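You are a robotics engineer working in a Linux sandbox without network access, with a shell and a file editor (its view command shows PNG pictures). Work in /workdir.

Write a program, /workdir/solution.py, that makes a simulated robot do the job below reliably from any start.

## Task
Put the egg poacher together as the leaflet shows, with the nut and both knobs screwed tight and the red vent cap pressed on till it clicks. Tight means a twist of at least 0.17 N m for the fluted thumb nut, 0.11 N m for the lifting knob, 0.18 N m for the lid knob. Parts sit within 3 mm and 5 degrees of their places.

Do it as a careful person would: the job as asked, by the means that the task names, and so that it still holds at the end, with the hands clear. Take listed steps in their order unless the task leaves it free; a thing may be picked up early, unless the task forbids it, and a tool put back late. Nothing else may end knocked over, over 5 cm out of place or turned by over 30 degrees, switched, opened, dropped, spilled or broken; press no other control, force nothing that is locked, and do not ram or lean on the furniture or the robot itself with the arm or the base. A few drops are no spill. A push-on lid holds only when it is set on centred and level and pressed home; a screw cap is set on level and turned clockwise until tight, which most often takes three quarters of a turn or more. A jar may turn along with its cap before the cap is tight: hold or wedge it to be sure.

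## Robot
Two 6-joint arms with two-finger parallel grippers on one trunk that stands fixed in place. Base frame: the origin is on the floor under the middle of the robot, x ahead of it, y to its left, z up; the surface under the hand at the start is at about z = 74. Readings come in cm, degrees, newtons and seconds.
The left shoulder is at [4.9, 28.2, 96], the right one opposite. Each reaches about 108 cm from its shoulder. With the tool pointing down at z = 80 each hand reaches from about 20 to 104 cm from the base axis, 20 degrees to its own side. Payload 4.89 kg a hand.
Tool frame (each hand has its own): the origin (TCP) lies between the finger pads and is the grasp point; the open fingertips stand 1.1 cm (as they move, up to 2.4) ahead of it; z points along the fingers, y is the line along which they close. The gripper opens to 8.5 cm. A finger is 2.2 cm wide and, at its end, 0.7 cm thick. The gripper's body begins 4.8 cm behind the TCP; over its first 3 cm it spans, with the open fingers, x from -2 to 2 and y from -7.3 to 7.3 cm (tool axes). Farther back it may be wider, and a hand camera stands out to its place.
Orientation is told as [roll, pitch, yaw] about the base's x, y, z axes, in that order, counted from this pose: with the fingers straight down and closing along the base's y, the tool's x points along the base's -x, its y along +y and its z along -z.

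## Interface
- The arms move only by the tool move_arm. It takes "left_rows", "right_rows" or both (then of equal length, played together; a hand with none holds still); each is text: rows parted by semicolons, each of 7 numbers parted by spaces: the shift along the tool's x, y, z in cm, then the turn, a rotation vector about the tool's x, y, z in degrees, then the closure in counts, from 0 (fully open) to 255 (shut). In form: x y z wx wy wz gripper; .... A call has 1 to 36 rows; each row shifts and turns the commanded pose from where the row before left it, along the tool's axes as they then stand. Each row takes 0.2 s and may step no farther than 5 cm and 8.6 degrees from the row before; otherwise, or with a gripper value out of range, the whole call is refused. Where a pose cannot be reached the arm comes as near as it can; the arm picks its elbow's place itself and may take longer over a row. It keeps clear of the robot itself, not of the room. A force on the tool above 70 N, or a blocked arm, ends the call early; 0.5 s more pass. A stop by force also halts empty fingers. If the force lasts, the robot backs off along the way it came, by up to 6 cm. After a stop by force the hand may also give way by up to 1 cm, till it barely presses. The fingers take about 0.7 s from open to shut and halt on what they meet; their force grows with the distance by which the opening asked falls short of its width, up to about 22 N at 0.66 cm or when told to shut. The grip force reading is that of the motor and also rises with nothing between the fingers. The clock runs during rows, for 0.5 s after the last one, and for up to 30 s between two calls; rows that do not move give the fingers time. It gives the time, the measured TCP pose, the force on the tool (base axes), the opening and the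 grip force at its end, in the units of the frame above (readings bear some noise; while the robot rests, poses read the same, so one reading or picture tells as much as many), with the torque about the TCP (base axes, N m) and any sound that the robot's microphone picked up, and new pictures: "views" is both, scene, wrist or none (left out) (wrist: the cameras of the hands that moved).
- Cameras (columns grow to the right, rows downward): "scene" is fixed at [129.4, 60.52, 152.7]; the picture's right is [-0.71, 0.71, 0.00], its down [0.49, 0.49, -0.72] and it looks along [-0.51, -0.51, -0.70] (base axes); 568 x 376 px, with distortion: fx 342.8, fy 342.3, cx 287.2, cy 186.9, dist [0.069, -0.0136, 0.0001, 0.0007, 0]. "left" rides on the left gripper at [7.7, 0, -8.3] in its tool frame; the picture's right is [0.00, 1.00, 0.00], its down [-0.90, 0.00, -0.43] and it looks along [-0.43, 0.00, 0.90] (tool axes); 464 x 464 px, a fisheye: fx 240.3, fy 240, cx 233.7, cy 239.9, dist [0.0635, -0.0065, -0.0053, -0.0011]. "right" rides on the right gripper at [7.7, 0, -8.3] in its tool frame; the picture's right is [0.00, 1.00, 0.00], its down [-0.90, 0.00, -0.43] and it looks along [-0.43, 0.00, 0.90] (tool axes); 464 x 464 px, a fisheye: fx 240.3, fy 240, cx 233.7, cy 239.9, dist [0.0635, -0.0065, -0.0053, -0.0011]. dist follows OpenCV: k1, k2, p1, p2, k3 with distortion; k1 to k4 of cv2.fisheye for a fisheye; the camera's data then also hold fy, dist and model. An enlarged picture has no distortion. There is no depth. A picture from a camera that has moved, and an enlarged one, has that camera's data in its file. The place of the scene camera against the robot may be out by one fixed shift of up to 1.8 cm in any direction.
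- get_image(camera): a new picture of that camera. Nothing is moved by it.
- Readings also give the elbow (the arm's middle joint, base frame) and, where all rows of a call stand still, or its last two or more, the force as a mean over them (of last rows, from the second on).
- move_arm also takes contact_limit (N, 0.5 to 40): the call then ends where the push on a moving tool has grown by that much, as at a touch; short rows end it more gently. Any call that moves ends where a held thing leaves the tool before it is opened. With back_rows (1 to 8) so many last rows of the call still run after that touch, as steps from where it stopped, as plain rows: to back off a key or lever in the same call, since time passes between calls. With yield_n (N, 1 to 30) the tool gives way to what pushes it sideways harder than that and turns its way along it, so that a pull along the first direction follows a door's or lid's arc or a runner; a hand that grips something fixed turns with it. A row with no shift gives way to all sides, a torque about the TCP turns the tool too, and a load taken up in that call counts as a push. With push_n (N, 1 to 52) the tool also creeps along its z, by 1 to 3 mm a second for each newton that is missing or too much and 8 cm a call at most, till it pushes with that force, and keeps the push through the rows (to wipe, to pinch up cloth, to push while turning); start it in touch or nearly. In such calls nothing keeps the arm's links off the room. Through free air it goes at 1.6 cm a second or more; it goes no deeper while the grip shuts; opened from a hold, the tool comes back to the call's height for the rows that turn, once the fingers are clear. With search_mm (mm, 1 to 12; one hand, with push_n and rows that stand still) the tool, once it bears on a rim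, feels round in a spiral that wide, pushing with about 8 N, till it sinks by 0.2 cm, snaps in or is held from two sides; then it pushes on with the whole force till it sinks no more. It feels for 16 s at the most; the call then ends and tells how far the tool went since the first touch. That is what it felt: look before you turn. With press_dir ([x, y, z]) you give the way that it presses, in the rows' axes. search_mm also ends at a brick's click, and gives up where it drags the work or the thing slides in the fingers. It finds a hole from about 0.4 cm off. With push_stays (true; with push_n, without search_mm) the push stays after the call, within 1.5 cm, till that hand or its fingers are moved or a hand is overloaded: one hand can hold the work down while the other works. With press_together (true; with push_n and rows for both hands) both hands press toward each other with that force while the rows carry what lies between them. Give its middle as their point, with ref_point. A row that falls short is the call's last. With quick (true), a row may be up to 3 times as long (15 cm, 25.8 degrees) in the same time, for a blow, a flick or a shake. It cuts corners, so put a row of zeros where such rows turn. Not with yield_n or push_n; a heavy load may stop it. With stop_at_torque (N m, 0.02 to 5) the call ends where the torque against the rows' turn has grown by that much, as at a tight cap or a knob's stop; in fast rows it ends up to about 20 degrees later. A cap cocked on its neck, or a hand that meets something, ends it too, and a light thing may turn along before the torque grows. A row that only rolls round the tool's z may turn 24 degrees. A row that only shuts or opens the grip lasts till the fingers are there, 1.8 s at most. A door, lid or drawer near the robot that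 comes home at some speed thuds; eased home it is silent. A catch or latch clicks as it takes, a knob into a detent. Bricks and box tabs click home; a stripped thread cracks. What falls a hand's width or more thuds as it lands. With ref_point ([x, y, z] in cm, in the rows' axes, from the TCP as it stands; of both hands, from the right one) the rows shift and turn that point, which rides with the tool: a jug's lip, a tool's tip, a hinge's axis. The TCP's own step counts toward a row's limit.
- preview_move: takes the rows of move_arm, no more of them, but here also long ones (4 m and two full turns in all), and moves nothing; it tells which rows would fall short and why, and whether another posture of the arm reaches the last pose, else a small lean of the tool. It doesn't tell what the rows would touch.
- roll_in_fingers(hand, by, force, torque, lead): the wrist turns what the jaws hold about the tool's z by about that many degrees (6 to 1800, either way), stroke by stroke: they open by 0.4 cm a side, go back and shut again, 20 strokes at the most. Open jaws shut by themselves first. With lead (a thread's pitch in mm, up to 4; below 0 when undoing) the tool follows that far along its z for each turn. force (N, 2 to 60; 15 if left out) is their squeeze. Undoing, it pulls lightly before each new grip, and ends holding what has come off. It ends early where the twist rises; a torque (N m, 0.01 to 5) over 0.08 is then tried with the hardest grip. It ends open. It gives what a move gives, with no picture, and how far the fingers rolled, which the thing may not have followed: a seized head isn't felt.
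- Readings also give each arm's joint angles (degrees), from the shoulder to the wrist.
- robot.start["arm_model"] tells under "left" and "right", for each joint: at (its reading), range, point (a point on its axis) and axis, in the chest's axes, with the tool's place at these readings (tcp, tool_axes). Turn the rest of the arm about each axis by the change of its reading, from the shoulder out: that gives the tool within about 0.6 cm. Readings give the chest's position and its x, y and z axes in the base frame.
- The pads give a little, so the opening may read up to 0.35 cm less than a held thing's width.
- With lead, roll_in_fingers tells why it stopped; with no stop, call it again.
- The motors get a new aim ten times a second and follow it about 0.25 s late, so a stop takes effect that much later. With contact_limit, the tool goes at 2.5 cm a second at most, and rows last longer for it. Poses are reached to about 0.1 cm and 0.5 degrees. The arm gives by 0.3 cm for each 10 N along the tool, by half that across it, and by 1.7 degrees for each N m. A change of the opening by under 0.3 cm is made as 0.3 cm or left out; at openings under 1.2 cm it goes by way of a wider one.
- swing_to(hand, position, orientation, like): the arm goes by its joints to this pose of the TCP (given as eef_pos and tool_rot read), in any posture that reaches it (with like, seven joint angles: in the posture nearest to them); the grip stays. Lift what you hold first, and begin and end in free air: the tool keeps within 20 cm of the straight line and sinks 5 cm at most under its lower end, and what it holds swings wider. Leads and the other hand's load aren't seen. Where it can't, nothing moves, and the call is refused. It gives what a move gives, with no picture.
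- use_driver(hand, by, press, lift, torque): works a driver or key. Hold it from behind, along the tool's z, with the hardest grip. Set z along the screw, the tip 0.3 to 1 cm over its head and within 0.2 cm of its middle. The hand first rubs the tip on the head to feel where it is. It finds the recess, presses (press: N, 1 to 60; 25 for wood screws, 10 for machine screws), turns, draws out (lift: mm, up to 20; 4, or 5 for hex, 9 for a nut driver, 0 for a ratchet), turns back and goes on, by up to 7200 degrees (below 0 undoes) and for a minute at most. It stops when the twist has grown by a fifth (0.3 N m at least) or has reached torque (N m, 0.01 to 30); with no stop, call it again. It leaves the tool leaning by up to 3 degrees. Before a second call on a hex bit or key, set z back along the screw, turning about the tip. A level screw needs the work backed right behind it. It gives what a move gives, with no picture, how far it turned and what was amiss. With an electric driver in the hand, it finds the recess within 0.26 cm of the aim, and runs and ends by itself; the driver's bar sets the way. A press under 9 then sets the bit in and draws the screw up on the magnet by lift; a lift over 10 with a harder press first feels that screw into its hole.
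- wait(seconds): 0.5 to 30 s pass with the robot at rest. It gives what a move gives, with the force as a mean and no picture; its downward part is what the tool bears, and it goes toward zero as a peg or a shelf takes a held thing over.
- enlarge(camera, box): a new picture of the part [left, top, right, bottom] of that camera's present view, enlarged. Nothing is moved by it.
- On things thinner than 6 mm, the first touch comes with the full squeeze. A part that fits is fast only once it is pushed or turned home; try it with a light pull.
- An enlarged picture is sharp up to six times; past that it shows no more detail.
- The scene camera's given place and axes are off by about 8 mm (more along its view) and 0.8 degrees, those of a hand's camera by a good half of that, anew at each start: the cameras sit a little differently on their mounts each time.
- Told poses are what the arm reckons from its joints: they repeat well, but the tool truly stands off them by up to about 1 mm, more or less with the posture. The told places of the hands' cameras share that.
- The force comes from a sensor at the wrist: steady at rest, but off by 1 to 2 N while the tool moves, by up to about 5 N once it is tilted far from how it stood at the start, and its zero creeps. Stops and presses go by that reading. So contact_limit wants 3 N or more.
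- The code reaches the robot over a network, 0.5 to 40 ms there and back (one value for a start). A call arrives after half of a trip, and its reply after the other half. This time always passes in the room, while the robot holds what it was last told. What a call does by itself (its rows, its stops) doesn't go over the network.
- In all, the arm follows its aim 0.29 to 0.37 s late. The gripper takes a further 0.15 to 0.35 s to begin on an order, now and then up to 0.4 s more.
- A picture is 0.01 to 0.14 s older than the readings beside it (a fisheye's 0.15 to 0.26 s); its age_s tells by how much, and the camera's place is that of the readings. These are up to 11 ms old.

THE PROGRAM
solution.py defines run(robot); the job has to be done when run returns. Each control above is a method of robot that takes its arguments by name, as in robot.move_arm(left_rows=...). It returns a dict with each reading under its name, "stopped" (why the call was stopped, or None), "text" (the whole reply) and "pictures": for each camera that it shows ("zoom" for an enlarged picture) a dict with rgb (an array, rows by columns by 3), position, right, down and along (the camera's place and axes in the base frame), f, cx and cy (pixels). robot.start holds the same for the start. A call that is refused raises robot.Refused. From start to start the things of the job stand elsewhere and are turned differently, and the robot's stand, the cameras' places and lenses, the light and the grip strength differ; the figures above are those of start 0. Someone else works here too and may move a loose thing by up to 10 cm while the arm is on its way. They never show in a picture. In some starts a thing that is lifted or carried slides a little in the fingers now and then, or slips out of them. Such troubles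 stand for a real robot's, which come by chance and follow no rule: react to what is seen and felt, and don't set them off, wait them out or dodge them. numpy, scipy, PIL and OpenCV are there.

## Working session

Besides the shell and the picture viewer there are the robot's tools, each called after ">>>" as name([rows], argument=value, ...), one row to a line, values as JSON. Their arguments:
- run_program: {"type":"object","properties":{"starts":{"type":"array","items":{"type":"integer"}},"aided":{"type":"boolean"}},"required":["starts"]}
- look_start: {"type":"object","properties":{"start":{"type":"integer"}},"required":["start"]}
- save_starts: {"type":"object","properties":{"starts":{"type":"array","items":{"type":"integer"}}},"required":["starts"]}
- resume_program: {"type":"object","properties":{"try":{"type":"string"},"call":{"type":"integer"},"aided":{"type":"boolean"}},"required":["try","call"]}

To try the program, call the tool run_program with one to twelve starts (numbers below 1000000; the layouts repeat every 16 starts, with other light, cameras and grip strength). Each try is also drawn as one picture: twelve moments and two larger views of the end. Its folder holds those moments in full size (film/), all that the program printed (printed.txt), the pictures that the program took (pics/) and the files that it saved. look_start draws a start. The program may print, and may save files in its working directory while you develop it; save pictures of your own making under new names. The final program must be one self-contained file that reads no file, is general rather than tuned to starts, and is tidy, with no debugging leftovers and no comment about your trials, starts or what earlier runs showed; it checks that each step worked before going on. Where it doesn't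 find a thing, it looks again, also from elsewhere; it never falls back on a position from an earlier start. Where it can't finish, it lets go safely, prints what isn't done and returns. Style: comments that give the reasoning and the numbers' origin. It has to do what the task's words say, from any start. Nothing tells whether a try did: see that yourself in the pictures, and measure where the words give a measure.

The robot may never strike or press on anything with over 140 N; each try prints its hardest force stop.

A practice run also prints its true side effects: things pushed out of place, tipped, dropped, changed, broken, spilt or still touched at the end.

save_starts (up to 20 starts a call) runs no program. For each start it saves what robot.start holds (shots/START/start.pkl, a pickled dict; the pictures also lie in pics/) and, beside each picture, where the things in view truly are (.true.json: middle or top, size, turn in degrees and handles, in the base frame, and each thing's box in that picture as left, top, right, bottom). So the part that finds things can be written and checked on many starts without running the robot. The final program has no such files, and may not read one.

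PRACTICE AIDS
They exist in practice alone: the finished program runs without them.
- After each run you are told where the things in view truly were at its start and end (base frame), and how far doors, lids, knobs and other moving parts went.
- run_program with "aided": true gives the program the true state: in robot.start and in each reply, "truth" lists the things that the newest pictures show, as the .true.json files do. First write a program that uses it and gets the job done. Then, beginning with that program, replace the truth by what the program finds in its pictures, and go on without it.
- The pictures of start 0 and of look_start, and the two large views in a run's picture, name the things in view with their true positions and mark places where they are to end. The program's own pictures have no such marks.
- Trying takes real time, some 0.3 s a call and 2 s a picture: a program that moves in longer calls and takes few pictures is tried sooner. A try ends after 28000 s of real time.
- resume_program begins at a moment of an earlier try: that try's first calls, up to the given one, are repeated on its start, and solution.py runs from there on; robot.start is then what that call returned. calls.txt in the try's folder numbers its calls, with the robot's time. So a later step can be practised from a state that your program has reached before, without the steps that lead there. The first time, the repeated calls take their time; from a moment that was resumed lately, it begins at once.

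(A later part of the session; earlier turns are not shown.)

```bash
cd /workdir; cat src/50_plan.py
```

```text
# ----------------------------------------------------------------------------
# Planning: which hand takes a part with which grip, and by which way it goes
# ----------------------------------------------------------------------------

LEAST_ROOM = 0.12        # a grip may come this near to other things
WAY_ROOM = 1.5           # and an arm on its way this near
CRUISE = 7.5             # the hand crosses the table above any part that may have been moved there
BACK_OFF = 5.0           # the hand looks, and comes in, from this far behind a grip

# goal is where the part is to go; rise is how far above it the hand comes in.
Move = namedtuple("Move", "cost hand grip goal")
Goal = namedtuple("Goal", "poses rise spins")


def raised(poses, height):
    return shift(z=height) @ poses


def place_balls(poses, balls):
    return np.einsum("mij,kj->mki", poses[:, :3, :3], balls[:, :3]) + poses[:, None, :3, 3]


class Planner:
    """Knows the table's height, the parts and the hands."""

    def __init__(self, hands, table):
        self.hands, self.table = hands, table
        self.parts = []
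        self.bare = None             # a polygon that is known to be table top
        self.random = np.random.default_rng(0)

    def the(self, kind):
        return next(part for part in self.parts if part.kind is kind)

    def supposing(self, parts):
        """A planner for a table with these parts on it."""
        other = copy.copy(self)
        other.parts = parts
        return other

    def room(self, points, radii, skip=()):
        """For each row of balls, the least room to the parts."""
        least = np.full(len(points), 9.0)
        radii = np.broadcast_to(radii, points.shape[:2])
        for part in self.parts:
            if part not in skip:
                far = np.linalg.norm(points - part.middle, axis=2) - radii
                rows, cols = np.nonzero(far < 1.5 * part.kind.shape.radius + 3)
                np.minimum.at(least, rows, part.distance(points[rows, cols]) - radii[rows, cols])
        return least

    def arm_room(self, hand, q, opening, skip=(), load=None):
        """The least room of arm, gripper and load (balls in the tool's frame)."""
        poses, gripper = hand.arm.poses(q), hand_balls(round(opening, 1))
        links, radii = hand.arm.balls(q)
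        balls = gripper if load is None else np.vstack([gripper, load])
        points, radii = np.concatenate([links, place_balls(poses, balls)], 1), np.r_[radii, balls[:, 3]]
        least = self.room(points, radii, skip)
        # Grips bring the pads close to the table on purpose; the rest keeps off it.
        height = points[..., 2] - radii - self.table
        height[:, links.shape[1]:links.shape[1] + PAD_BALLS + 20] += 1.0
        return np.minimum(least, height.min(1))

    def pose_costs(self, hand, poses, opening, skip=(), load=None):
        """Low where the hand has room and reach to spare; infinite where it can't be."""
        q, ok = hand.arm.solve(poses)
        costs = np.full(len(poses), np.inf)
        if ok.any():
            room = self.arm_room(hand, q[ok], opening, skip, load)
            elbow, roll = np.degrees(q[ok, 2]), abs(np.degrees(q[ok, 5]))
            strain = np.maximum(25 - elbow, 0) / 15 + np.maximum(roll - 140, 0) / 25 + roll / 400
            costs[ok] = np.where(room < LEAST_ROOM, np.inf, 2 * np.maximum(1.2 - room, 0) ** 2 + strain)
        return costs

    def column_costs(self, hand, part, grips, tools, backs):
        """The cost of gripping or releasing at tools, coming from backs."""
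        costs = np.zeros(len(grips))
        for opening in {g.opening for g in grips}:
            rows = np.array([g.opening == opening for g in grips])
            for share in (0.0, 1.0, 0.5):
                rows &= np.isfinite(costs)
                poses = tools[rows] + share * (backs[rows] - tools[rows])
                costs[rows] = np.maximum(costs[rows], self.pose_costs(hand, poses, opening, [part]))
        return costs

    def table_costs(self, hand, part, poses, grips):
        """The cost of each grip on the part as it stands on the table at poses."""
        holds = np.array([g.hold for g in grips])
        poses = np.broadcast_to(poses, holds.shape)
        tools = poses @ holds
        backs = tools @ shift(z=-BACK_OFF)
        costs = self.column_costs(hand, part, grips, tools, backs)
        rows = np.isfinite(costs)
        # The camera and the gripper's body must clear the part itself,
        bulk = hand_balls(FULL_OPENING)[-4:]
        own = distance_to(part.kind.body, np.eye(4), place_balls(holds[rows], bulk)) - bulk[:, 3]
        costs[rows] += np.where(own.min(1, initial=9) < 0.3, np.inf, 0)
        # and the part, as it is lifted, the things around it.
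        for share in (0.3, 0.65, 1.0):
            rows = np.isfinite(costs)
            lifted = poses[rows] + share * (backs[rows] - tools[rows])
            room = self.room(place_balls(lifted, part.kind.balls), part.kind.balls[:, 3], [part])
            costs[rows] += np.where(room < 0, np.inf, 0.3 * np.maximum(0.8 - room, 0))
        return costs + [g.cost for g in grips]

    def goal_costs(self, hand, part, grip, goal):
        """The cost of putting the part into each of the goal's poses."""
        tools = goal.poses @ grip.hold
        costs = self.column_costs(hand, part, [grip] * len(tools), tools, raised(tools, goal.rise))
        if goal.spins:       # the wrist will turn clockwise from here, by strokes
            for angle in (40, 80, 120):
                rows = np.isfinite(costs)
                costs[rows] += 0.2 * self.pose_costs(hand, tools[rows] @ turn(z=angle), grip.opening, [part])
        return costs

    def direct(self, part, pose, goal, hands=None):
        """The best way to take the part from pose straight to its place, or None."""
        best = Move(np.inf, None, None, None)
        grips = [g for g in part.kind.grips if g.fits]
        for hand in hands or self.hands:
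            costs = self.table_costs(hand, part, pose, grips)
            for k in np.argsort(costs):
                if costs[k] >= best.cost:
                    break
                after = self.goal_costs(hand, part, grips[k], goal)
                if costs[k] + after.min() < best.cost:
                    best = Move(costs[k] + after.min(), hand, grips[k], goal.poses[after.argmin()])
        return best if best.hand else None

    def ease(self, part):
        """The cost of the best grip on a part where it lies."""
        return min(self.table_costs(hand, part, part.pose, part.kind.grips).min() for hand in self.hands)

    def free_places(self, part, pose):
        """Spots for the part on known table top; for each the poses in twelve turns, and their room."""
        low, cell = self.bare.min(0) - 12, 0.5

        def cells(points):
            return np.rint((points[..., :2] - low) / cell).astype(np.int32)

        ground = np.zeros(cells(self.bare.max(0) + 12)[::-1], np.uint8)
        cv2.fillConvexPoly(ground, cells(self.bare), 1)
        inside = cv2.distanceTransform(ground, cv2.DIST_L2, 5) * cell
        ground[:] = 1
        taken = [apply(other.pose, other.kind.shape.corners) for other in self.parts if other is not part]
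        # The handle will stand out over the table and shut in what lies below it.
        taken.append(apply(self.the(PAN).pose @ HANDLE_SEAT, block(-2, 19, -4, 4, 0, 0)))
        for corners in taken:
            cv2.fillConvexPoly(ground, cv2.convexHull(cells(corners)), 0)
        apart = cv2.distanceTransform(ground, cv2.DIST_L2, 5) * cell
        spots = np.argwhere(inside[::6, ::6] > 2)[:, ::-1] * 6 * cell + low
        turns = np.array([level(0, 0, 0, yaw_of(pose) + a) @ shift(*-part.kind.shape.middle[:2]) for a in range(0, 360, 30)])
        balls = part.kind.balls
        col, row = np.moveaxis(cells(place_balls(turns, balls)[None, ..., :2] + spots[:, None, None]), -1, 0)
        rooms = np.where(inside[row, col].min(2) > 0, (apart[row, col] - balls[:, 3]).min(2), 0)
        return [(spot, shift(*spot, self.table) @ turns, room) for spot, room in zip(spots, rooms) if room.max() > 1.5]

    def set_downs(self, part, pose, places):
        """For each place in turn, the ways to move the part there from pose, the best first."""
        takes = []
        for hand in self.hands:
            costs = self.table_costs(hand, part, pose, part.kind.grips)
            takes += [(costs[k], hand, part.kind.grips[k]) for k in np.argsort(costs)[:4] if np.isfinite(costs[k])]
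        turned = np.minimum(np.arange(12), 12 - np.arange(12)) / 20
        for _, poses, rooms in places if takes else []:
            free, moves = rooms > 1.5, []
            for cost, hand, grip in takes:
                costs = cost + turned[free] + self.table_costs(hand, part, poses[free], [grip] * free.sum())
                moves += [Move(c, hand, grip, p) for c, p in zip(costs + np.maximum(4 - rooms[free], 0) / 3, poses[free]) if c < np.inf]
            yield sorted(moves, key=lambda move: move.cost)

    def fitters(self, part, goal):
        """The hands that could put the part in its place at all."""
        grips = sorted((g for g in part.kind.grips if g.fits), key=lambda g: g.cost)
        return [hand for hand in self.hands if any(self.goal_costs(hand, part, g, goal).min() < np.inf for g in grips)]

    def detour(self, part, pose, goal, depth=2):
        """The first move of a way that sets the part down and takes it anew:
        from far off it is fetched with leaning fingers, or passed between hands."""
        hands = self.fitters(part, goal)
        here = apply(pose, part.kind.shape.middle)[:2]

        def dislike(place):
            spot, _, rooms = place
            stretch = {hand: math.dist(spot, hand.arm.shoulder[:2]) for hand in self.hands}
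            # Upright fingers reach 90 cm from a shoulder; 80 leaves the elbow high.
            return (math.dist(spot, here) + 4 * max(min(stretch[hand] for hand in hands) - 80, 0)
                    + (len(hands) == 1) * max(max(stretch.values()) - 85, 0) + 5 * max(4 - rooms.max(), 0))

        if not hands:
            return None
        found, halfway = [], []
        for moves in self.set_downs(part, pose, sorted(self.free_places(part, pose), key=dislike)[:60]):
            halfway += moves[:1]
            for move in moves[:5]:
                then = self.direct(part, move.goal, goal, hands)
                if then:
                    found.append(move._replace(cost=move.cost + then.cost))
                    break
            if len(found) >= 5:
                break
        if not found and depth > 1:
            for move in sorted(halfway, key=lambda move: move.cost)[:6]:
                then = self.detour(part, move.goal, goal, depth - 1)
                if then:
                    return move._replace(cost=move.cost + then.cost + 2)
        return min(found, key=lambda move: move.cost, default=None)

    def lifted_posture(self, hand, pose, height):
        """The posture that far above pose, drawn in toward the shoulder as need be."""
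        inward = np.r_[hand.arm.shoulder[:2] - pose[:2, 3], 0]
        poses = np.array([shift(*(inward * k / np.linalg.norm(inward) + height * UP)) @ pose for k in range(0, 16)])
        q, _ = hand.arm.solve(poses)
        return q[np.argmax(q[:, 2] > math.radians(14))]

    def way(self, hand, start, goal, opening, skip=(), load=None):
        """Poses from start to goal. The arm goes by its joints, which keeps it
        within reach, and as low as the things on the table allow."""
        ends, _ = hand.arm.solve(np.array([start, goal]))
        others = [(other.arm.balls(other.posture), hand_balls(FULL_OPENING)[-4:], other.pose) for other in self.hands if other is not hand]

        def room(q):
            least = self.arm_room(hand, q, opening, skip, load)
            (theirs, radii), bulk, pose = others[0]
            theirs, radii = np.vstack([theirs, apply(pose, bulk[:, :3]), pose[:3, 3]]), np.r_[radii, bulk[:, 3], 7]
            ours, our_radii = hand.arm.balls(q)
            ours = np.concatenate([ours, hand.arm.poses(q)[:, None, :3, 3]], 1)
            apart = np.linalg.norm(ours[:, :, None] - theirs, axis=3) - np.r_[our_radii, 10][:, None] - radii
            return np.minimum(least, apart.min((1, 2)))

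        def through(vias):
            knots = np.array([ends[0], *vias, ends[1]])
            poses = hand.arm.poses(knots)
            steps = [math.ceil(max(gap(a, b)[0] / 1.2, np.degrees(abs(qb - qa)).max() / 4, 1))
                     for a, b, qa, qb in zip(poses, poses[1:], knots, knots[1:])]
            return np.vstack([knots[:1]] + [np.linspace(a, b, n + 1)[1:] for a, b, n in zip(knots, knots[1:], steps)])

        def candidates():
            yield []
            for up, down in sorted(itertools.product((0, 3, 7, 12, 18, 26, 34), repeat=2), key=sum)[1:]:
                yield [self.lifted_posture(hand, start, up), self.lifted_posture(hand, goal, down)]
            for _ in range(250):
                vias = [self.lifted_posture(hand, shift(*self.random.normal(0, 7, 2)) @ pose, self.random.uniform(0, 30))
                        for pose in (start, goal)]
                for via in vias:
                    via[3:5] *= self.random.random()
                    via[5] = ends[0, 5] + (ends[1, 5] - ends[0, 5]) * self.random.random()
                yield vias

        def height(poses):
            balls = np.vstack([hand_balls(round(opening, 1))] + [load] * (load is not None))
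            return (place_balls(poses, balls)[..., 2] - balls[:, 3]).min(1) - self.table

        at_ends, end_heights = room(ends) - 0.1, height(np.array([start, goal])) - 0.3
        for tried, vias in enumerate(candidates()):
            q = through(vias)
            poses = hand.arm.poses(q)
            # Near a low or cramped end, what is asked for grows from what that end has.
            from_ends = [np.linalg.norm(poses[:, :3, 3] - pose[:3, 3], axis=1) for pose in (start, goal)]
            cruise = np.minimum(CRUISE, np.min([h + 0.4 * d for h, d in zip(end_heights, from_ends)], 0))
            if tried < 100 and (height(poses) < cruise).any():
                continue
            needed = np.minimum(WAY_ROOM, np.min([a + 0.15 * np.maximum(d - 2, 0) for a, d in zip(at_ends, from_ends)], 0))
            if (room(q[::4]) >= needed[::4]).all() and (room(q) >= needed).all():
                return poses
        return None
```

```bash
cd /workdir; cat src/60_work.py src/70_fit.py
```

```text
# ----------------------------------------------------------------------------
# Moving about, and finding out where things are
# ----------------------------------------------------------------------------

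# TCP places (x, y to the hand's own side, height over the table) that together
# show all that the arms reach; the later ones are for a second look.
LOOKOUTS = [(60, 12, 36), (84, 12, 32), (84, 42, 32), (58, 45, 34)]
MORE_LOOKOUTS = [(45, 30, 38), (72, 28, 33), (72, 0, 34), (72, 58, 33), (90, 28, 31), (42, 55, 36)]
LEAST_SCORE = 0.55       # a part in plain view scores over 0.7 by its colours
LEAST_SHARE = 0.42       # and shows edges along over half its outline; a wrong one seldom 0.4

Finding = namedtuple("Finding", "merit part hand view")


class Surveyor(Planner):
    def rest_pose(self, hand):
        """Out to its own side and high, where it hides nothing and leaves the other hand the table."""
        return tool_pose((48, math.copysign(58, hand.arm.shoulder[1]), self.table + 38), 0)

    def load_of(self, hand):
        if not hand.part:
            return None
        balls = hand.part.kind.balls.copy()
        balls[:, :3] = apply(inv(hand.hold), balls[:, :3])
        return balls

    def rest(self, hand):
        if gap(hand.pose, self.rest_pose(hand))[0] > 3:
            self.drive(hand, self.rest_pose(hand), hand.opening)

    def travel(self, hand, goal, opening=None):
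        """Brings a hand to goal by a free way; the other one makes room first."""
        for other in self.hands:
            if other is not hand:
                self.rest(other)
        self.drive(hand, goal, hand.opening if opening is None else opening)

    def drive(self, hand, goal, opening):
        way = self.way(hand, hand.pose, goal, max(opening, hand.opening), [hand.part], self.load_of(hand))
        if way is None:
            raise Trouble("there is no free way")
        if not hand.part:
            hand.set_closure(opening)
        hand.tare = None
        reply = hand.play(paced(way, 3.0 if hand.part else 4.0), still=2)
        if reply["stopped"]:
            raise Trouble(f"the {hand.name} arm was stopped: {reply['stopped']}")

    def viewpoint(self, hand, point, yaw, lean, distance):
        """The tool's pose that has point in the middle of the picture."""
        pose = tool_pose((0, 0, 0), yaw, lean)
        camera = pose @ hand.camera
        return shift(*(point - distance * camera[:3, 2] - camera[:3, 3])) @ pose

    def heading_to(self, hand, point):
        return math.degrees(math.atan2(*(point - hand.arm.shoulder)[1::-1]))

    def go_to_see(self, point, distance, hands=None, first_yaw=0):
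        """Brings a camera about that far from point, looking nearly straight down; gives its hand."""
        options = []
        for hand in hands or self.hands:
            angles = list(itertools.product(first_yaw + np.array([0, 35, -35, 70, -70]), (0, -12, 12, 24)))
            poses = np.array([self.viewpoint(hand, point, self.heading_to(hand, point) + a, lean, distance) for a, lean in angles])
            costs = self.pose_costs(hand, poses, FULL_OPENING) + [abs(a - first_yaw) / 150 + abs(lean) / 30 for a, lean in angles]
            options += [(cost + flat_gap(hand.pose, pose) / 100, hand, pose) for cost, pose in zip(costs, poses) if np.isfinite(cost)]
        if not options:
            raise Trouble("no camera can be brought there")
        _, hand, pose = min(options, key=lambda option: option[0])
        self.travel(hand, pose, FULL_OPENING)
        return hand

    def lookouts(self, places):
        """Visits these lookouts with each hand, as far as it can."""
        for hand in self.hands:
            for x, y, height in places:
                pose = tool_pose((x, math.copysign(y, hand.arm.shoulder[1]), self.table + height), 0)
                if np.isfinite(self.pose_costs(hand, pose[None], FULL_OPENING)[0]):
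                    self.travel(hand, pose, FULL_OPENING)
                    yield hand

    def on_table(self, view, pose):
        """The pose moved along the line of sight till it stands on the table."""
        way = pose[:3, 3] - view.pose[:3, 3]
        return level(*(pose[:3, 3] + way * (self.table - pose[2, 3]) / way[2]), yaw_of(pose))

    def scan(self, hand, view, kinds, known):
        """Takes a close look at whatever resembles one of kinds and is not a known part."""
        hues, findings = HueMap(view, self.table), []
        for kind in kinds:
            for score, _, pose in hues.sightings(kind, COUNTS[kind] + 1):
                part = Part(kind, pose)
                sure = known + [finding.part for finding in findings if finding.merit > 0.6]
                if score < LEAST_SCORE or any(other.covers(part.middle) for other in sure):
                    continue
                turns = range(0, 360, 45) if kind is PAN else [0]      # its bracket may lie anywhere around it
                close = hand.close_up(np.vstack([apply(pose @ turn(z=a), kind.shape.corners) for a in turns]), 1.5)
                pose, share = identify(kind, close, pose)
                if share > LEAST_SHARE:
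                    findings.append(Finding(score * share, Part(kind, self.on_table(close, pose)), hand, close))
        return findings

    def survey(self):
        """Finds every part and the leaflet, and calibrates both hand cameras."""
        self.parts = [Part(UNSEEN, shift(z=self.table))]
        views, findings, chosen = [], [], []
        for places in (LOOKOUTS, MORE_LOOKOUTS):
            for hand in self.lookouts(places):
                views.append(hand.picture())
                findings += self.scan(hand, views[-1], COUNTS, [f.part for f in findings if f.merit > 0.6])
            chosen = []
            for finding in sorted(findings, key=lambda f: -f.merit):
                part = finding.part
                if (sum(c.part.kind is part.kind for c in chosen) < COUNTS[part.kind]
                        and not any(c.part.covers(part.middle) or part.covers(c.part.middle) for c in chosen)):
                    chosen.append(finding)
            missing = [kind.name for kind, count in COUNTS.items() if sum(c.part.kind is kind for c in chosen) < count]
            if not missing:
                break
        else:
            raise Trouble("not found: " + ", ".join(missing))
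        self.parts = [Part(LEAFLET, find_leaflet(views, self.table))] + [finding.part for finding in chosen]

        self.table = float(np.mean([self.calibrate(hand) for hand in self.hands[::-1]]))
        for view in views:
            hand = min(self.hands, key=lambda h: np.linalg.norm(view.told[:3, 3] - h.arm.shoulder))
            view.pose = view.told @ hand.mount
        self.the(LEAFLET).pose = find_leaflet(views, self.table)
        for _, part, hand, view in chosen:
            view.pose = view.told @ hand.mount
            part.pose, _ = identify(part.kind, view, level(*part.pose[:2, 3], self.table, yaw_of(part.pose)))
            part.pose, _ = locate(part.kind, [view], self.on_table(view, part.pose), 0.5)
        corners = np.vstack([apply(part.pose, part.kind.shape.corners)[:, :2] for part in self.parts if part.kind is not LEAFLET])
        self.bare = corners[ConvexHull(corners).vertices]

    def calibrate(self, hand):
        """Measures how the camera sits on its mount, by looking at one part
        from five sides. Gives the height of the part's foot: the table's."""
        orbit = [(-110, 0, 1.15), (-55, 20, 0.9), (0, -20, 1.1), (55, 15, 0.9), (110, 0, 1.15)]
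        tours = []
        for part in self.parts:
            if part.kind in (PLATE, CUP, LID):
                heading, distance = self.heading_to(hand, part.middle), 20 + part.kind.shape.radius
                poses = np.array([self.viewpoint(hand, part.middle, heading + a, lean, distance * k) for a, lean, k in orbit])
                costs = self.pose_costs(hand, poses, FULL_OPENING)
                tours.append((np.minimum(costs, 3).sum() + 2 * (part.kind is LID), part, poses[np.isfinite(costs)]))
        for _, part, poses in sorted(tours, key=lambda tour: tour[0]):
            views = []
            for pose in poses:
                self.travel(hand, pose, FULL_OPENING)
                views.append(hand.close_up(apply(part.pose, part.kind.shape.corners), 2.0))
            if len(views) >= 3:
                mount, pose, share = fit_mount(part.kind.shape, views, part.pose)
                if share > 0.7:
                    hand.mount = mount
                    return pose[2, 3]
        raise Trouble(f"the {hand.name} camera could not be calibrated")

    def views_of(self, hand, part, margin, focus=None):
        """Close-ups of a part and of a spot on it; the parts in front of it become blinds."""
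        if hand.part:
            hand.part.pose = hand.held_pose
        corners = apply(part.pose, part.look.shape.corners)
        views = [hand.close_up(corners, margin)] + ([] if focus is None else [hand.close_up(focus[None])])
        eye, probes = views[0].pose[:3, 3], corners[::len(corners) // 150 + 1]
        for other in self.parts:
            if other is not part and (other.kind, part.look) != (HANDLE, HANDLED_PAN):
                back = inv(other.pose)
                for solid in other.kind.shape.solids:
                    if solid.hides(apply(back, probes), apply(back, eye), 0.3).any():
                        for view in views:
                            view.blinds.append((solid, other.pose))
        return views

    def measure(self, hand, part, span=1.2, sweep=0.0, focus=None):
        """Corrects the pose of a part that stands where it was, or near by."""
        pose, share = locate(part.look, self.views_of(hand, part, span, focus), part.pose, span, sweep)
        if share < LEAST_SHARE:
            part.lost = True
            raise Trouble(f"the {part.kind.name} is not where it was")
        part.move(pose)

    def searching(self, point):
        """Brings a camera over point from several sides, then over the whole table."""
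        for distance, yaw in ((32, 0), (38, 70), (38, -70)):
            try:
                yield self.go_to_see(point, distance, first_yaw=yaw)
            except Trouble:
                continue
        yield from self.lookouts(LOOKOUTS)

    def find_again(self, part):
        """Looks for a loose part that was moved or has fallen."""
        known = [other for other in self.parts if other is not part and (other.kind is part.kind or not other.loose)]
        for hand in self.searching(part.middle):
            for _, found, _, view in sorted(self.scan(hand, hand.picture(), [part.kind], known), key=lambda f: -f.merit):
                pose, share = locate(part.kind, [view], found.pose, 0.5)
                if share > LEAST_SHARE + 0.1:
                    part.pose, part.lost = pose, False
                    return
        raise Trouble(f"the {part.kind.name} was not found again")

    def find_pan_again(self):
        """Looks for the pan by its edges, since what is in it changes its colours."""
        pan = self.the(PAN)
        for hand in self.searching(pan.middle):
            turned = [pan.pose @ turn(z=a) for a in range(-90, 91, 4)]
            pan.move(search(pan.look.shape, [hand.picture()], turned, 12, 0.5, 80))
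            pose, share = locate(pan.look, self.views_of(hand, pan, 1.5), pan.pose, 1.5, 180)
            if share > LEAST_SHARE + 0.1:
                pan.move(pose)
                for part in self.parts:
                    part.lost &= part.loose
                return
        raise Trouble("the pan was not found again")


# ----------------------------------------------------------------------------
# Handling: taking a part, seeing how it lies in the fingers, setting it down
# ----------------------------------------------------------------------------

def in_fingers(hold):
    """How a held part can stray: it slides along the pads and swings about the
    line through them; across them it can only seem to move."""
    x, y, z = hold[:3, :3].T
    swing = np.r_[np.cross(apply(hold, (0, 0, 1)), y) * math.radians(1), y]
    return np.array([np.r_[0.15 * x, 0, 0, 0], np.r_[0.15 * z, 0, 0, 0], 1.5 * swing,
                     np.r_[0.03 * y, 0, 0, 0], np.r_[0, 0, 0, 0.5 * z]]).T


class Handler(Surveyor):
    def take(self, part, hand, grip):
        """Grips a part, sees how it lies in the fingers, and lifts it clear."""
        kind, planned = part.kind, part.pose
        self.travel(hand, planned @ grip.hold @ shift(z=-BACK_OFF), grip.opening)
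        self.measure(hand, part, sweep=180 if kind in (CUP, LID, NUT, LIFTING_KNOB) else 10)
        far, angle = gap(planned, part.pose)
        if angle > 35 or (far > 0.5 or angle > 4) and self.table_costs(hand, part, part.pose, [grip])[0] == np.inf:
            raise Trouble(f"the {kind.name} needs another grip")
        tool = part.pose @ grip.hold
        self.grasp(hand, part, grip, tool)
        # The fingers have centred the part, and turned it if it has flats.
        views = self.views_of(hand, part, 0.7)
        pose, share = locate(kind, views, part.pose, 0.5, 25 * (kind is PLATE))
        if share > LEAST_SHARE:
            part.pose = pose
        hand.part, hand.grip, hand.hold, hand.origin = part, grip, inv(part.pose) @ hand.pose, part.pose
        hand.bias = inv(part.pose) @ fit(kind.shape, views, part.pose, in_fingers(hand.hold))[0]
        hand.line(tool @ shift(z=-BACK_OFF), 0.8)
        self.check_hold(hand)

    def grasp(self, hand, part, grip, tool):
        """Comes in along the fingers and shuts them; backs out if they meet anything or nothing."""
        hand.settle(tool @ shift(z=1 - BACK_OFF))
        if not hand.line(tool, 0.5, contact_limit=TOUCH + 2)["stopped"] and gap(hand.pose, tool)[0] < 0.5:
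            if gap(hand.pose, tool)[0] > 0.15:
                hand.settle(tool)
            hand.move_fingers(0)
            # The pads give by up to 0.35 cm, and a cup gripped across its rim gives too.
            if 0.92 * grip.width - 0.35 < hand.opening < grip.width + 0.35:
                return
            hand.move_fingers(grip.opening)
        hand.line(tool @ shift(z=-BACK_OFF), 0.8)
        part.lost = True
        raise Trouble(f"the {part.kind.name} was not gripped")

    def check_hold(self, hand):
        if hand.part and hand.opening < 0.6 * hand.grip.width:
            part, hand.part, hand.tare = hand.part, None, None
            part.pose, part.lost = level(*hand.held_pose[:2, 3], self.table, yaw_of(part.pose)), True
            raise Trouble(f"the {part.kind.name} has slipped out of the fingers")

    def see_hold(self, hand):
        """Sees how the held part lies now; gives by how much it has slid (cm).
        The same fit was made as it was taken, so the fit's own error cancels."""
        self.check_hold(hand)
        part, expected = hand.part, hand.held_pose
        views = self.views_of(hand, part, 1.0)
        pose, share = locate(part.kind, views, expected @ hand.bias, 1.0, 0, in_fingers(hand.hold))
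        if share < LEAST_SHARE - 0.1:
            return np.inf
        pose = pose @ inv(hand.bias)
        hand.hold = inv(pose) @ hand.pose
        return np.linalg.norm(apply(pose, part.kind.shape.corners) - apply(expected, part.kind.shape.corners), axis=1).max()

    def lower(self, hand, goal, height, beyond=0.25):
        """Lowers the held part from height above goal till it touches; gives the height that is left."""
        hand.tare = None
        hand.settle(raised(goal @ hand.hold, height))
        self.check_hold(hand)
        hand.tare = hand.force
        hand.line(raised(hand.aim, -height - beyond), max(0.1, (height + beyond) / 35), contact_limit=TOUCH)
        self.check_hold(hand)
        return hand.held_pose[2, 3] - goal[2, 3]

    def let_go(self, hand, back):
        """Opens without pressing, and draws the hand away to the pose back."""
        hand.part.pose = hand.held_pose
        if hand.tare is not None and hand.push > 3:
            hand.line(raised(hand.aim, -GIVE[2] * (1 - hand.push)))
        hand.move_fingers(hand.grip.opening)
        hand.part = hand.tare = None
        hand.line(back, 0.8, still=1)

    def put_down(self, hand, pose):
        """Sets the held part on the table at pose, by touch."""
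        part = hand.part
        self.travel(hand, pose @ hand.hold @ shift(z=-BACK_OFF))
        self.see_hold(hand)
        if self.lower(hand, pose, 1.5, 0.4) > 1.3:
            hand.line(pose @ hand.hold @ shift(z=-BACK_OFF))
            raise Trouble("something lies on the spot")
        self.let_go(hand, hand.pose @ shift(z=-BACK_OFF))
        part.pose = level(*part.pose[:2, 3], self.table, yaw_of(part.pose))
        self.measure(hand, part, sweep=10)
```

```bash
cd /workdir; cat src/80_job.py; cat build.py dev/hook.py dev/tr.py
```

```text
# ----------------------------------------------------------------------------
# The job
# ----------------------------------------------------------------------------

# pitch (cm) is measured; tight (N m) is the task's. The trivet and the lid would
# turn along, so they are pressed down (N) while the thread runs and as it tightens.
Thread = namedtuple("Thread", "pitch tight running_push tightening_push")
# seats are poses in the frame of the part named by on. The part is brought in
# rise cm above its seat and can first touch entry cm above it. It is in if it
# comes to rest between the heights rests; a tapered cup then drops by itself.
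Step = namedtuple("Step", "kind on seats rise entry rests thread", defaults=[(-0.25, 0.25), None])


def any_turn(x, z):
    return [level(x, 0, z, a) for a in ALL_ROUND]


CUP_STEP = Step(CUP, PLATE, [level(0, 0, -2.3, a) @ shift(HOLE_RING) for a in HOLES], 8.0, 3.2, (-0.25, 0.6))
STEPS = [
    Step(HANDLE, PAN, [HANDLE_SEAT], 4.5, 2.4),
    Step(NUT, PAN, any_turn(13.6, 6.2), 3.5, 0.8, (0.4, 1.0), Thread(0.11, 0.17, 2, 2)),
    Step(TRIVET, PAN, [level(0, 0, 0.4, a) for a in (0, 120, 240)], 8.5, 6.7),
    Step(PLATE, TRIVET, [level(0, 0, 3.25, a) for a in (0, 90, 180, 270)], 5.5, 3.4),
    Step(LIFTING_KNOB, PLATE, any_turn(0, 1.85), 4.0, 0.8, (0.4, 1.0), Thread(0.12, 0.11, 8, 18)),
    CUP_STEP, CUP_STEP, CUP_STEP, CUP_STEP,
    Step(LID, PAN, [level(0, 0, 6.3, VENT)], 4.0, 0.9),
    Step(GUARD, LID, any_turn(0, 4.82), 5.0, 2.1),
    Step(LID_KNOB, LID, any_turn(0, 6.02), 4.0, 0.9, (0.3, 1.0), Thread(0.12, 0.18, 11, 24)),
    Step(CAP, LID, any_turn(6.0, 3.02), 4.0, 1.1, (-0.2, 1.25)),
]
STEP_OF = {step.kind: step for step in STEPS}
SEATED = 0.25            # cm; the task allows 0.3
MOST_SLIDE = 0.45        # cm; a part that has slid farther is set down and taken anew
MOST_SHIFT, MOST_TURN = 0.15, 2.5        # half of what the task allows
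ROLL_A_ROW = 20          # degrees; 24 are allowed
ATTEMPTS = 6


class Fitter(Handler):
    def place_of(self, kind):
        """Where a part sits in the finished poacher."""
        step = STEP_OF.get(kind)
        return self.place_of(step.on) @ step.seats[0] if step else self.the(PAN).pose

    def goal_of(self, step):
        poses = self.place_of(step.on) @ np.array(step.seats)
        free = [p for p in poses if not any(r.kind is step.kind and flat_gap(r.pose, p) < 2 for r in self.the(step.on).riders)]
        return Goal(np.array(free), step.rise, step.thread is not None)

    def shut_in(self, kind):
        """The loose parts that this one, in its place, would touch or make hard to grip."""
        later = self.supposing([p for p in self.parts if p.kind is not kind] + [Part(kind, self.place_of(kind))])
        for part in self.parts:
            if part.loose and part.kind is not kind:
                apart = later.the(kind).distance(apply(part.pose, part.kind.shape.corners)).min()
                if apart < 1.5 or (apart < 15 and later.ease(part) > max(2.5, self.ease(part) + 0.3)):
                    yield part

    def aside(self, part):
        return self.detour(part, part.pose, self.goal_of(STEP_OF[part.kind]))

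    def next_move(self, step):
        """The part to move next for this step, the move, and whether it ends in the part's place."""
        for part in self.shut_in(step.kind) if step.kind in (HANDLE, LID) else []:
            if move := self.aside(part):
                return part, move, False
        goal = self.goal_of(step)
        parts = [part for part in self.parts if part.kind is step.kind and part.loose]
        moves = [(part, move, True) for part in parts if (move := self.direct(part, part.pose, goal))]
        moves = moves or [(part, move, False) for part in parts if (move := self.aside(part))]
        if moves:
            return min(moves, key=lambda option: option[1].cost)
        for other in sorted(self.parts, key=lambda other: flat_gap(other.pose, parts[0].pose)):
            if other.loose and other is not parts[0] and flat_gap(other.pose, parts[0].pose) < 30:
                without = self.supposing([part for part in self.parts if part is not other])
                if without.ease(parts[0]) < np.inf and (move := self.aside(other)):
                    return other, move, False
        raise Trouble(f"no way was found to bring the {step.kind.name} in")

    def fetch(self, step):
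        """Takes a part for this step with a grip that fits; gives the hand and the seat."""
        for _ in range(8):
            part, move, final = self.next_move(step)
            self.take(part, move.hand, move.grip)
            if final:
                return move.hand, inv(self.place_of(step.on)) @ move.goal
            self.put_down(move.hand, move.goal)
        raise Trouble(f"the {step.kind.name} could not be brought within reach")

    def look_pose(self, hand, kind, hover):
        """From where the hand sees the seat. The handle hides the pins below it and
        the lid the whole pan, so these two are held to one side."""
        if kind is HANDLE:
            poses = np.array([hover @ shift(y=y) for y in (5, -5)])
        elif kind is LID:
            axis = level(*self.the(PAN).pose[:3, 3])
            aside = shift(*(-10 * hover[:3, 0] * [1, 1, 0] + 8 * UP)) @ hover
            poses = np.array([axis @ turn(z=a) @ inv(axis) @ aside for a in sorted(range(-180, 180, 30), key=abs)])
        else:
            return hover
        costs = self.pose_costs(hand, poses, hand.opening, [hand.part], self.load_of(hand))
        return poses[np.argmin(costs + 0.15 * np.arange(len(poses)))]

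    def insert(self, hand, step, seat):
        """Lines the held part up with its seat by sight, and lowers it in. What
        catches on a rim is tried again, in the end a little to each side."""
        kind, base = step.kind, self.the(step.on)
        for x, y in ((0, 0), (0, 0), (0.12, 0), (-0.12, 0), (0, 0.12), (0, -0.12)):
            self.travel(hand, self.look_pose(hand, kind, raised(base.pose @ seat @ hand.hold, step.rise)))
            if self.see_hold(hand) > MOST_SLIDE:
                raise Trouble(f"the {kind.name} has slid in the fingers")
            before = base.pose
            self.measure(hand, base, 1.0, 0, (base.pose @ seat)[:3, 3] + min(step.entry, 2.4) * UP)
            if kind is LID:      # the bit of rim in view only shows that the pan is still there
                base.move(before)
            goal = shift(x, y) @ base.pose @ seat
            if kind in (HANDLE, LID):
                self.travel(hand, raised(goal @ hand.hold, step.rise))
            left = self.lower(hand, goal, step.entry + 0.4)
            # A long part that catches at one end swings in the fingers before the push grows.
            swung = kind.shape.radius > 3 and MOST_SLIDE < self.see_hold(hand) < np.inf
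            if step.rests[0] < left < step.rests[1] and not swung:
                return
            hand.line(raised(hand.pose, step.rise - left), 0.5)
            if swung:
                raise Trouble(f"the {kind.name} caught and swung in the fingers")
        raise Trouble(f"the {kind.name} does not go in")

    def free_roll(self, hand, way):
        """How far the wrist can roll from here, clockwise (way 1) or back (-1)."""
        angles = np.arange(5, 340, 5)
        poses = np.array([hand.aim @ turn(z=way * a) for a in angles])
        q, ok = hand.arm.solve(poses)
        ok &= self.arm_room(hand, q, hand.grip.opening, [hand.part]) > LEAST_ROOM
        return 5 * int(np.argmin(np.r_[ok, False]))

    def regrip(self, hand, tool):
        """Opens, rolls back as far as the wrist can by whole flats, and shuts again about tool."""
        period = hand.part.kind.period or 5
        unloaded = raised(hand.aim, GIVE[2] * hand.push)
        hand.play([unloaded])
        hand.move_fingers(hand.grip.opening)
        hand.tare = None
        angle = self.free_roll(hand, -1) // period * period
        rows = math.ceil(angle / ROLL_A_ROW)
        hand.play([hand.aim @ turn(z=-angle * k / rows) for k in range(1, rows + 1)], still=1)
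        hand.settle(tool_pose(tool, yaw_of(hand.pose)))
        hand.tare, zero = hand.force, hand.torque[2]
        hand.move_fingers(0)
        self.check_hold(hand)
        return zero

    def screw(self, hand, step, seat):
        """Runs a nut or knob down its thread, stroke by stroke, and tightens it."""
        thread, part = step.thread, hand.part
        start = hand.held_pose
        axis = level(*start[:3, 3])
        # The first stroke goes about the part's own axis, however it lies in the fingers.
        first = raised(hand.aim, GIVE[2] * (hand.push - min(thread.running_push, 5)))
        angles = np.arange(8, self.free_roll(hand, 1), 8)
        hand.play([first] + [axis @ level(0, 0, -thread.pitch * a / 360, -a) @ inv(axis) @ first for a in angles],
                  stop_at_torque=0.12)
        self.check_hold(hand)
        lift = hand.grip.hold[2, 3]
        home = (self.the(step.on).pose @ seat)[2, 3] + lift
        height = hand.held_pose[2, 3] + lift
        hand.hold = hand.grip.hold
        for _ in range(20):
            zero = self.regrip(hand, (*axis[:2, 3], max(height, home)))
            pressed = raised(hand.aim, -GIVE[2] * thread.running_push)
            angle = self.free_roll(hand, 1)
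            angles = np.linspace(0, angle, math.ceil(angle / ROLL_A_ROW) + 1)
            reply = hand.play([pressed] + [pressed @ level(0, 0, thread.pitch * a / 360, a) for a in angles],
                              stop_at_torque=min(0.65 * thread.tight, 0.09))
            height = hand.pose[2, 3]
            if reply["stopped"] or height < home + 0.05:
                if self.free_roll(hand, 1) < 45:
                    zero = self.regrip(hand, (*axis[:2, 3], max(height, home)))
                if self.tighten(hand, thread, zero):
                    if height > home + SEATED + 0.1:
                        raise Trouble(f"the {part.kind.name} is stuck above its seat")
                    return
        raise Trouble(f"the {part.kind.name} does not get tight")

    def tighten(self, hand, thread, zero):
        """Turns on by small steps, reading the twist at rest, till it is well over
        the task's figure: the reading is uncertain by 0.03 N m."""
        aim = raised(hand.aim, GIVE[2] * (hand.push - thread.tightening_push))
        twists = []
        for angle in range(0, 42, 3):
            hand.play([aim @ turn(z=angle)], still=2)
            twists.append(hand.torque[2] - zero)
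            if twists[-1] > thread.tight + 0.06:
                return True
        if hand.part.kind is NUT and max(twists) > 0.1:
            # The fingers slip on the nut at about this twist; this control squeezes harder.
            hand.play([raised(hand.aim, GIVE[2] * hand.push)])
            hand.heard, hand.tare = "", None
            hand.call("roll_in_fingers", hand=hand.name, by=120, lead=10 * thread.pitch, torque=thread.tight + 0.08)
            hand.tare = hand.force
            return "torque asked for" in hand.heard
        return max(twists) > thread.tight + 0.035

    def press_cap(self, cap):
        """Presses the cap home with the shut fingertips, harder by steps, till it clicks."""
        tip = cap.pose[:3, 3] + (tip_ahead(0) + CAP.shape.corners[:, 2].max()) * UP
        tools = np.array([tool_pose(tip, yaw) for yaw in ALL_ROUND])
        options = [(cost + gap(hand.pose, tool)[1] / 200 + flat_gap(hand.pose, tool) / 50, hand, tool)
                   for hand in self.hands for cost, tool in zip(self.pose_costs(hand, tools, 0, [cap]), tools)]
        _, hand, tool = min(options, key=lambda option: option[0])
        self.travel(hand, raised(tool, 4), 0)
        hand.settle(raised(tool, 1.8))
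        hand.tare, hand.heard = hand.force, ""
        hand.line(tool, 0.1, contact_limit=TOUCH)
        # Push fits take up to 45 N.
        for force in (12, 22, 32, 42, 50):
            if "click" in hand.heard:
                break
            hand.line(raised(hand.aim, GIVE[2] * (hand.push - force)), 0.1, still=2)
        left = hand.pose[2, 3] - tool[2, 3]
        hand.line(raised(hand.pose, 4), 0.4)
        hand.tare = None
        return abs(left) < SEATED

    def install(self, step):
        """Brings a part to its place and leaves it there."""
        hand, seat = self.fetch(step)
        part, base = hand.part, self.the(step.on)
        self.insert(hand, step, seat)
        if step.thread:
            self.screw(hand, step, seat)
        self.let_go(hand, raised(hand.pose, 5))
        part.join(base, seat if step.kind is CUP else step.seats[0])
        if step.kind is NUT:
            base.look = HANDLED_PAN
        return part

    def finish(self, part):
        """Makes sure that a part sits as it should, and sets it straight if it doesn't."""
        home = part.kind is not CAP or self.press_cap(part)
        for _ in range(4):
            correction = self.inspect(part)
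            if correction is None:
                part.checked = home
                break
            self.adjust(part, correction)
        if not part.checked:
            raise Trouble(f"the {part.kind.name} does not sit as it should")

    def inspect(self, part):
        """Looks at a fitted part from above. Gives the shift and turn that would set
        it straight, or None if it is. With a knob that is the part which it holds
        fast: tightening may have turned that along."""
        kind, base, pan = part.kind, part.base, self.the(PAN)
        judged = base if kind in (LIFTING_KNOB, LID_KNOB) else part
        hand = self.go_to_see(judged.middle if kind is HANDLE else np.r_[judged.pose[:2, 3], judged.middle[2]], 20 + judged.kind.shape.radius)
        if self.the(LID).loose:
            self.measure(hand, pan, 1.0)
        if base is not pan:
            self.measure(hand, base, 1.0, 180 * (judged is base))
        pose, share = locate(kind, self.views_of(hand, part, 1.0), part.pose, 0.8, 180 if STEP_OF[kind].thread else 10)
        if share < LEAST_SHARE or flat_gap(pose, base.pose @ part.seat) > 0.5:
            part.part_from_base()
            raise Trouble(f"the {kind.name} is not in its place")
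        part.pose = pose
        place = judged.base.pose @ judged.seat if kind in (CUP, PLATE) else self.place_of(judged.kind)
        angle = wrap(yaw_of(place) - yaw_of(judged.pose), judged.kind.period or 360)
        # Only the trivet and the lid have play enough to stand off their places.
        off = (place - judged.pose)[:2, 3] * (judged is base)
        if kind in (TRIVET, PLATE, LIFTING_KNOB, CUP, LID_KNOB) and (abs(angle) > MOST_TURN or np.linalg.norm(off) > MOST_SHIFT):
            return off, angle
        return None

    def adjust(self, part, correction):
        """Grips a seated part, lifts it a little with what hangs on it, and sets it straight."""
        off, angle = correction
        shares = np.linspace(0, 1, math.ceil(abs(angle) / 15) + 2)
        goal = Goal(np.array([shift(*off * k) @ part.pose @ turn(z=angle * k) for k in shares]), BACK_OFF, False)
        options = [(self.goal_costs(hand, part, grip, goal).max() + grip.cost + flat_gap(hand.pose, part.pose) / 50, hand, grip)
                   for hand in self.hands for grip in part.kind.grips if grip.fits and grip.cost < 0.8]
        cost, hand, grip = min(options, key=lambda option: option[0])
        if cost == np.inf:
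            return
        tools = goal.poses @ grip.hold
        self.travel(hand, tools[0] @ shift(z=-BACK_OFF), grip.opening)
        self.grasp(hand, part, grip, tools[0])
        hand.line(raised(tools[0], 0.25), 0.1)
        hand.play([pose for a, b in zip(tools, tools[1:]) for pose in straight(raised(a, 0.25), raised(b, 0.25), 0.1, 5)], still=1)
        hand.line(tools[-1], 0.1, still=1, contact_limit=TOUCH + 2)
        hand.move_fingers(grip.opening)
        hand.line(raised(hand.pose, BACK_OFF), 0.8)
        judged = part.base if STEP_OF[part.kind].thread else part
        judged.move(goal.poses[-1] @ inv(part.pose) @ judged.pose)

    def put_right(self):
        """Sets down what a hand still holds, and looks for what was missed."""
        for hand in self.hands:
            self.check_hold(hand)
            if hand.part:
                self.put_down(hand, hand.origin)
        if any(part.lost and not part.loose for part in self.parts):
            self.find_pan_again()
        for part in self.parts:
            if part.lost:
                self.find_again(part)

    def assemble(self):
        self.survey()
        for step in STEPS:
            for _ in range(ATTEMPTS):
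                try:
                    self.put_right()
                    self.finish(next((part for part in self.parts if part.base and not part.checked), None) or self.install(step))
                    break
                except Trouble as trouble:
                    print(trouble)
            else:
                raise Trouble(f"the {step.kind.name} could not be fitted")


def run(robot):
    hands = [Hand(robot, name) for name in ("left", "right")]
    fitter = Fitter(hands, 74.0)
    try:
        fitter.assemble()
    except Trouble as trouble:
        print("Not done:", trouble)
    for hand in hands:
        fitter.rest(hand)
import sys,glob
s=''.join(open(f).read() for f in sorted(glob.glob('/workdir/src/[0-9]*.py'))).rstrip()+'\n'
for f in sys.argv[1:]: s+=open('/workdir/dev/'+f+'.py').read()
open('/workdir/solution.py','w').write(s)
compile(s,'solution.py','exec')

# ======================= DEV HOOK =======================
import sys, os, pickle, json, time
class Tap:
    def __init__(s, robot):
        s.r = robot; s.start = robot.start; s.Refused = robot.Refused; s.n = 0; s.log = open('log.txt', 'w', buffering=1); s.t = 0; s.rec = []
    def __getattr__(s, name):
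        def f(**k):
            t0 = time.time()
            r = getattr(s.r, name)(**k); s.n += 1; s.t = r.get('t', s.t); s.last = r
            h = k.get('hand') or ('left' if 'left_rows' in k else 'right' if 'right_rows' in k else None)
            o = {a: b for a, b in k.items() if not a.endswith('_rows')}
            n = len(k[h + '_rows'].split(';')) if name == 'move_arm' else ''
            x = ''
            if h: x = f"{h[0]} p{r[h+'_eef_pos']} r{r[h+'_tool_rot']} F{r[h+'_contact_force']} T{r[h+'_wrist_torque']} op{r[h+'_opening']}".replace(', ', ' ')
            extra = ''
            if name not in ('enlarge', 'get_image'):
                extra = ' | '.join(l for l in r['text'].split('\n') if l and not l.startswith(('left joints','right joints','left_', 'right_', 't:', 'chest', 'truth')))[:400]
            say(f"  #{s.n} t{s.t} {name}{n} {o or ''} {x} {extra}")
            s.rec.append((name, k, {a: ({c: {d: e for d, e in p.items() if d != 'rgb'} for c, p in b.items()} if a == 'pictures' else b) for a, b in r.items()}))
            return r
        return f
def say(*a):
    print(*a, file=TAP.log)
def pp(T): return f"({T[0,3]:.2f} {T[1,3]:.2f} {T[2,3]:.2f} y{yaw_of(T):.1f} t{tilt_of(T):.1f})"
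def p6(T): return '[' + ' '.join(f'{v:.2f}' for v in six_of(T)) + ']'
KIND = {'poacher pan':PAN,'pan handle':HANDLE,'three-armed trivet':TRIVET,'cup plate':PLATE,'poaching cup':CUP,'poacher lid':LID,'finger guard':GUARD,'fluted thumb nut':NUT,'lifting knob':LIFTING_KNOB,'lid knob':LID_KNOB,'vent cap':CAP,'leaflet':LEAFLET}
def true_pose(t):
    k=KIND[t['name']];T=level(t['centre'][0],t['centre'][1],t['foot_top_z'][0],t['yaw'])
    if k is PAN: return T@shift(-2.8)
    if k is HANDLE: return T@shift(-7.8)
    if k is TRIVET: return T@shift(0,-1.98)
    if k is LID: return T@turn(z=-90)
    if k is LEAFLET: return T@turn(z=-90)@shift(9.55)
    if k is LIFTING_KNOB: return T@turn(z=30)
    return T
def overlay(view, items, tag):
    im = cv2.convertScaleAbs(np.ascontiguousarray(view.rgb[:, :, ::-1]), alpha=1.3)
    for (shape, pose), col in zip(items, [(0,255,0),(255,0,255),(255,255,0),(0,255,255)]*4):
        for u in view.outline(shape, pose, 300)[1]: im[int(round(u[1])), int(round(u[0]))] = col
    cv2.putText(im, tag, (3, 14), 0, 0.5, (0, 255, 255), 1)
    cv2.imwrite(f'ov_{TAP.n:03d}_{tag.split()[0]}.jpg', im)
# tracing of the real program (dev only)
def wrapm(cls,name,before=None,after=None):
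    f=getattr(cls,name)
    def g(self,*a,**k):
        if before: say(before(self,*a,**k))
        t0=time.time()
        try: r=f(self,*a,**k)
        except Trouble as e:
            if not getattr(e,'said',0): say('TROUBLE in',name,':',e);e.said=1
            raise
        if after: say(after(self,r,*a,**k),f'({time.time()-t0:.0f}s)')
        return r
    setattr(cls,name,g)
_locate=locate
def locate(kind,views,pose,span,sweep=0.0,sigma=UPRIGHT):
    p,sh=_locate(kind,views,pose,span,sweep,sigma)
    who=sys._getframe(1).f_code.co_name
    if who=='measure': who=sys._getframe(2).f_code.co_name
    if who not in('identify','survey'):
        say('see',who,kind.name,pp(p),'moved',p6(inv(pose)@p),f'share {sh:.2f}')
        for i,v in enumerate(views): overlay(v,[(kind.shape,p)],f'{who}{i} {kind.name} {sh:.2f}')
    return p,sh
wrapm(Fitter,'survey',after=lambda W,r:f'SURVEY table {W.table:.2f} '+'; '.join(p.kind.name+pp(p.pose) for p in W.parts)+' mounts '+' '.join(p6(h.mount) for h in W.hands))
wrapm(Fitter,'scan',after=lambda W,r,*a:'scan '+' '.join(f'{f.part.kind.name}{pp(f.part.pose)}{f.merit:.2f}' for f in r))
wrapm(Fitter,'take',lambda W,p,h,g:f'TAKE {p.kind.name} {pp(p.pose)} {h.name} cost {g.cost:.1f} width {g.width} fits {g.fits}',lambda W,r,p,h,g:'hold vs grip '+p6(inv(g.hold)@h.hold)+' bias '+p6(h.bias))
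wrapm(Fitter,'inspect',after=lambda W,r,p:f'INSPECT {p.kind.name} {p6(inv(p.base.pose@p.seat)@p.pose)} -> {r}');wrapm(Fitter,'adjust',lambda W,h,s:'ADJUST');wrapm(Fitter,'find_pan_again',lambda W:'FIND PAN')
wrapm(Fitter,'see_hold',after=lambda W,r,h:f'slid {r:.2f} hold vs grip '+p6(inv(h.grip.hold)@h.hold))
wrapm(Fitter,'put_down',lambda W,h,p:f'PUT {h.part.kind.name} {pp(p)}')
wrapm(Fitter,'lower',after=lambda W,r,h,*a:f'LOWERED {h.part.kind.name} left {r:.2f} push {h.push:.1f}')
wrapm(Fitter,'screw',lambda W,h,*a:'SCREW')
wrapm(Fitter,'tighten',lambda W,h,t,z:f'TIGHTEN zero {z}',lambda W,r,*a:f'TIGHT {r}')
wrapm(Fitter,'find_again',lambda W,p:f'FIND {p.kind.name}',lambda W,r,p:f'FOUND {pp(p.pose)}')
wrapm(Fitter,'fetch');wrapm(Fitter,'insert');wrapm(Fitter,'press_cap',lambda *a:'PRESS',lambda W,r,*a:f'PRESSED {r}');wrapm(Fitter,'finish');wrapm(Fitter,'put_right')
_do=Fitter.install
def do_step(W,step):
    n=sum(p.base is not None for p in W.parts)
    say('STEP',n,step.kind.name,'call',TAP.n,'t',TAP.t)
    if not any(h.part for h in W.hands):
        pickle.dump(([(h.mount,h.closure,h.camera) for h in W.hands],[(p.kind.name,p.pose,p.base and W.parts.index(p.base)) for p in W.parts],W.table,W.bare),open(f'state_{TAP.n+BASE}.pkl','wb'))
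    return _do(W,step)
Fitter.install=do_step
BASE=0
_run=run
def run(robot):
    global TAP,STEPS,BASE
    TAP=robot=Tap(robot)
    if 'arm_model' not in robot.start or robot.start['t']>0:
        f=open('/workdir/dev/resume.txt').read().split()[0];BASE=int(f.split('_')[-1][:-4])
        hs,ps,table,bare=pickle.load(open('/workdir/runs/'+f,'rb'))
        st=pickle.load(open(f"/workdir/shots/{int(f.split('start')[1].split('/')[0])%16}/start.pkl",'rb'))
        now=robot.wait(seconds=0.5)
        pics={n:robot.get_image(camera=n)['pictures'][n] for n in('left','right')}
        robot.start={**st,**now,'pictures':pics}
        def survey(W):
            K={k.name:k for k in KIND.values()};W.table,W.bare=table,bare;W.parts=[Part(K[n],p) for n,p,b in ps]
            for p,(_,_,b) in zip(W.parts,ps):
                if b is not None: p.checked=True;p.base=W.parts[b];p.base.riders.append(p);p.seat=min(STEP_OF[p.kind].seats[:4 if p.kind is CUP else 1],key=lambda s:flat_gap(p.base.pose@s,p.pose))
            if W.the(NUT).base: W.the(PAN).look=HANDLED_PAN
            W.bare=W.bare.reshape(-1,2)
            for h,(m,c,cam) in zip(W.hands,hs): h.mount,h.closure=m,c
        Fitter.survey=survey;STEPS=STEPS[sum(b is not None for _,_,b in ps):]
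    _run(robot)
```

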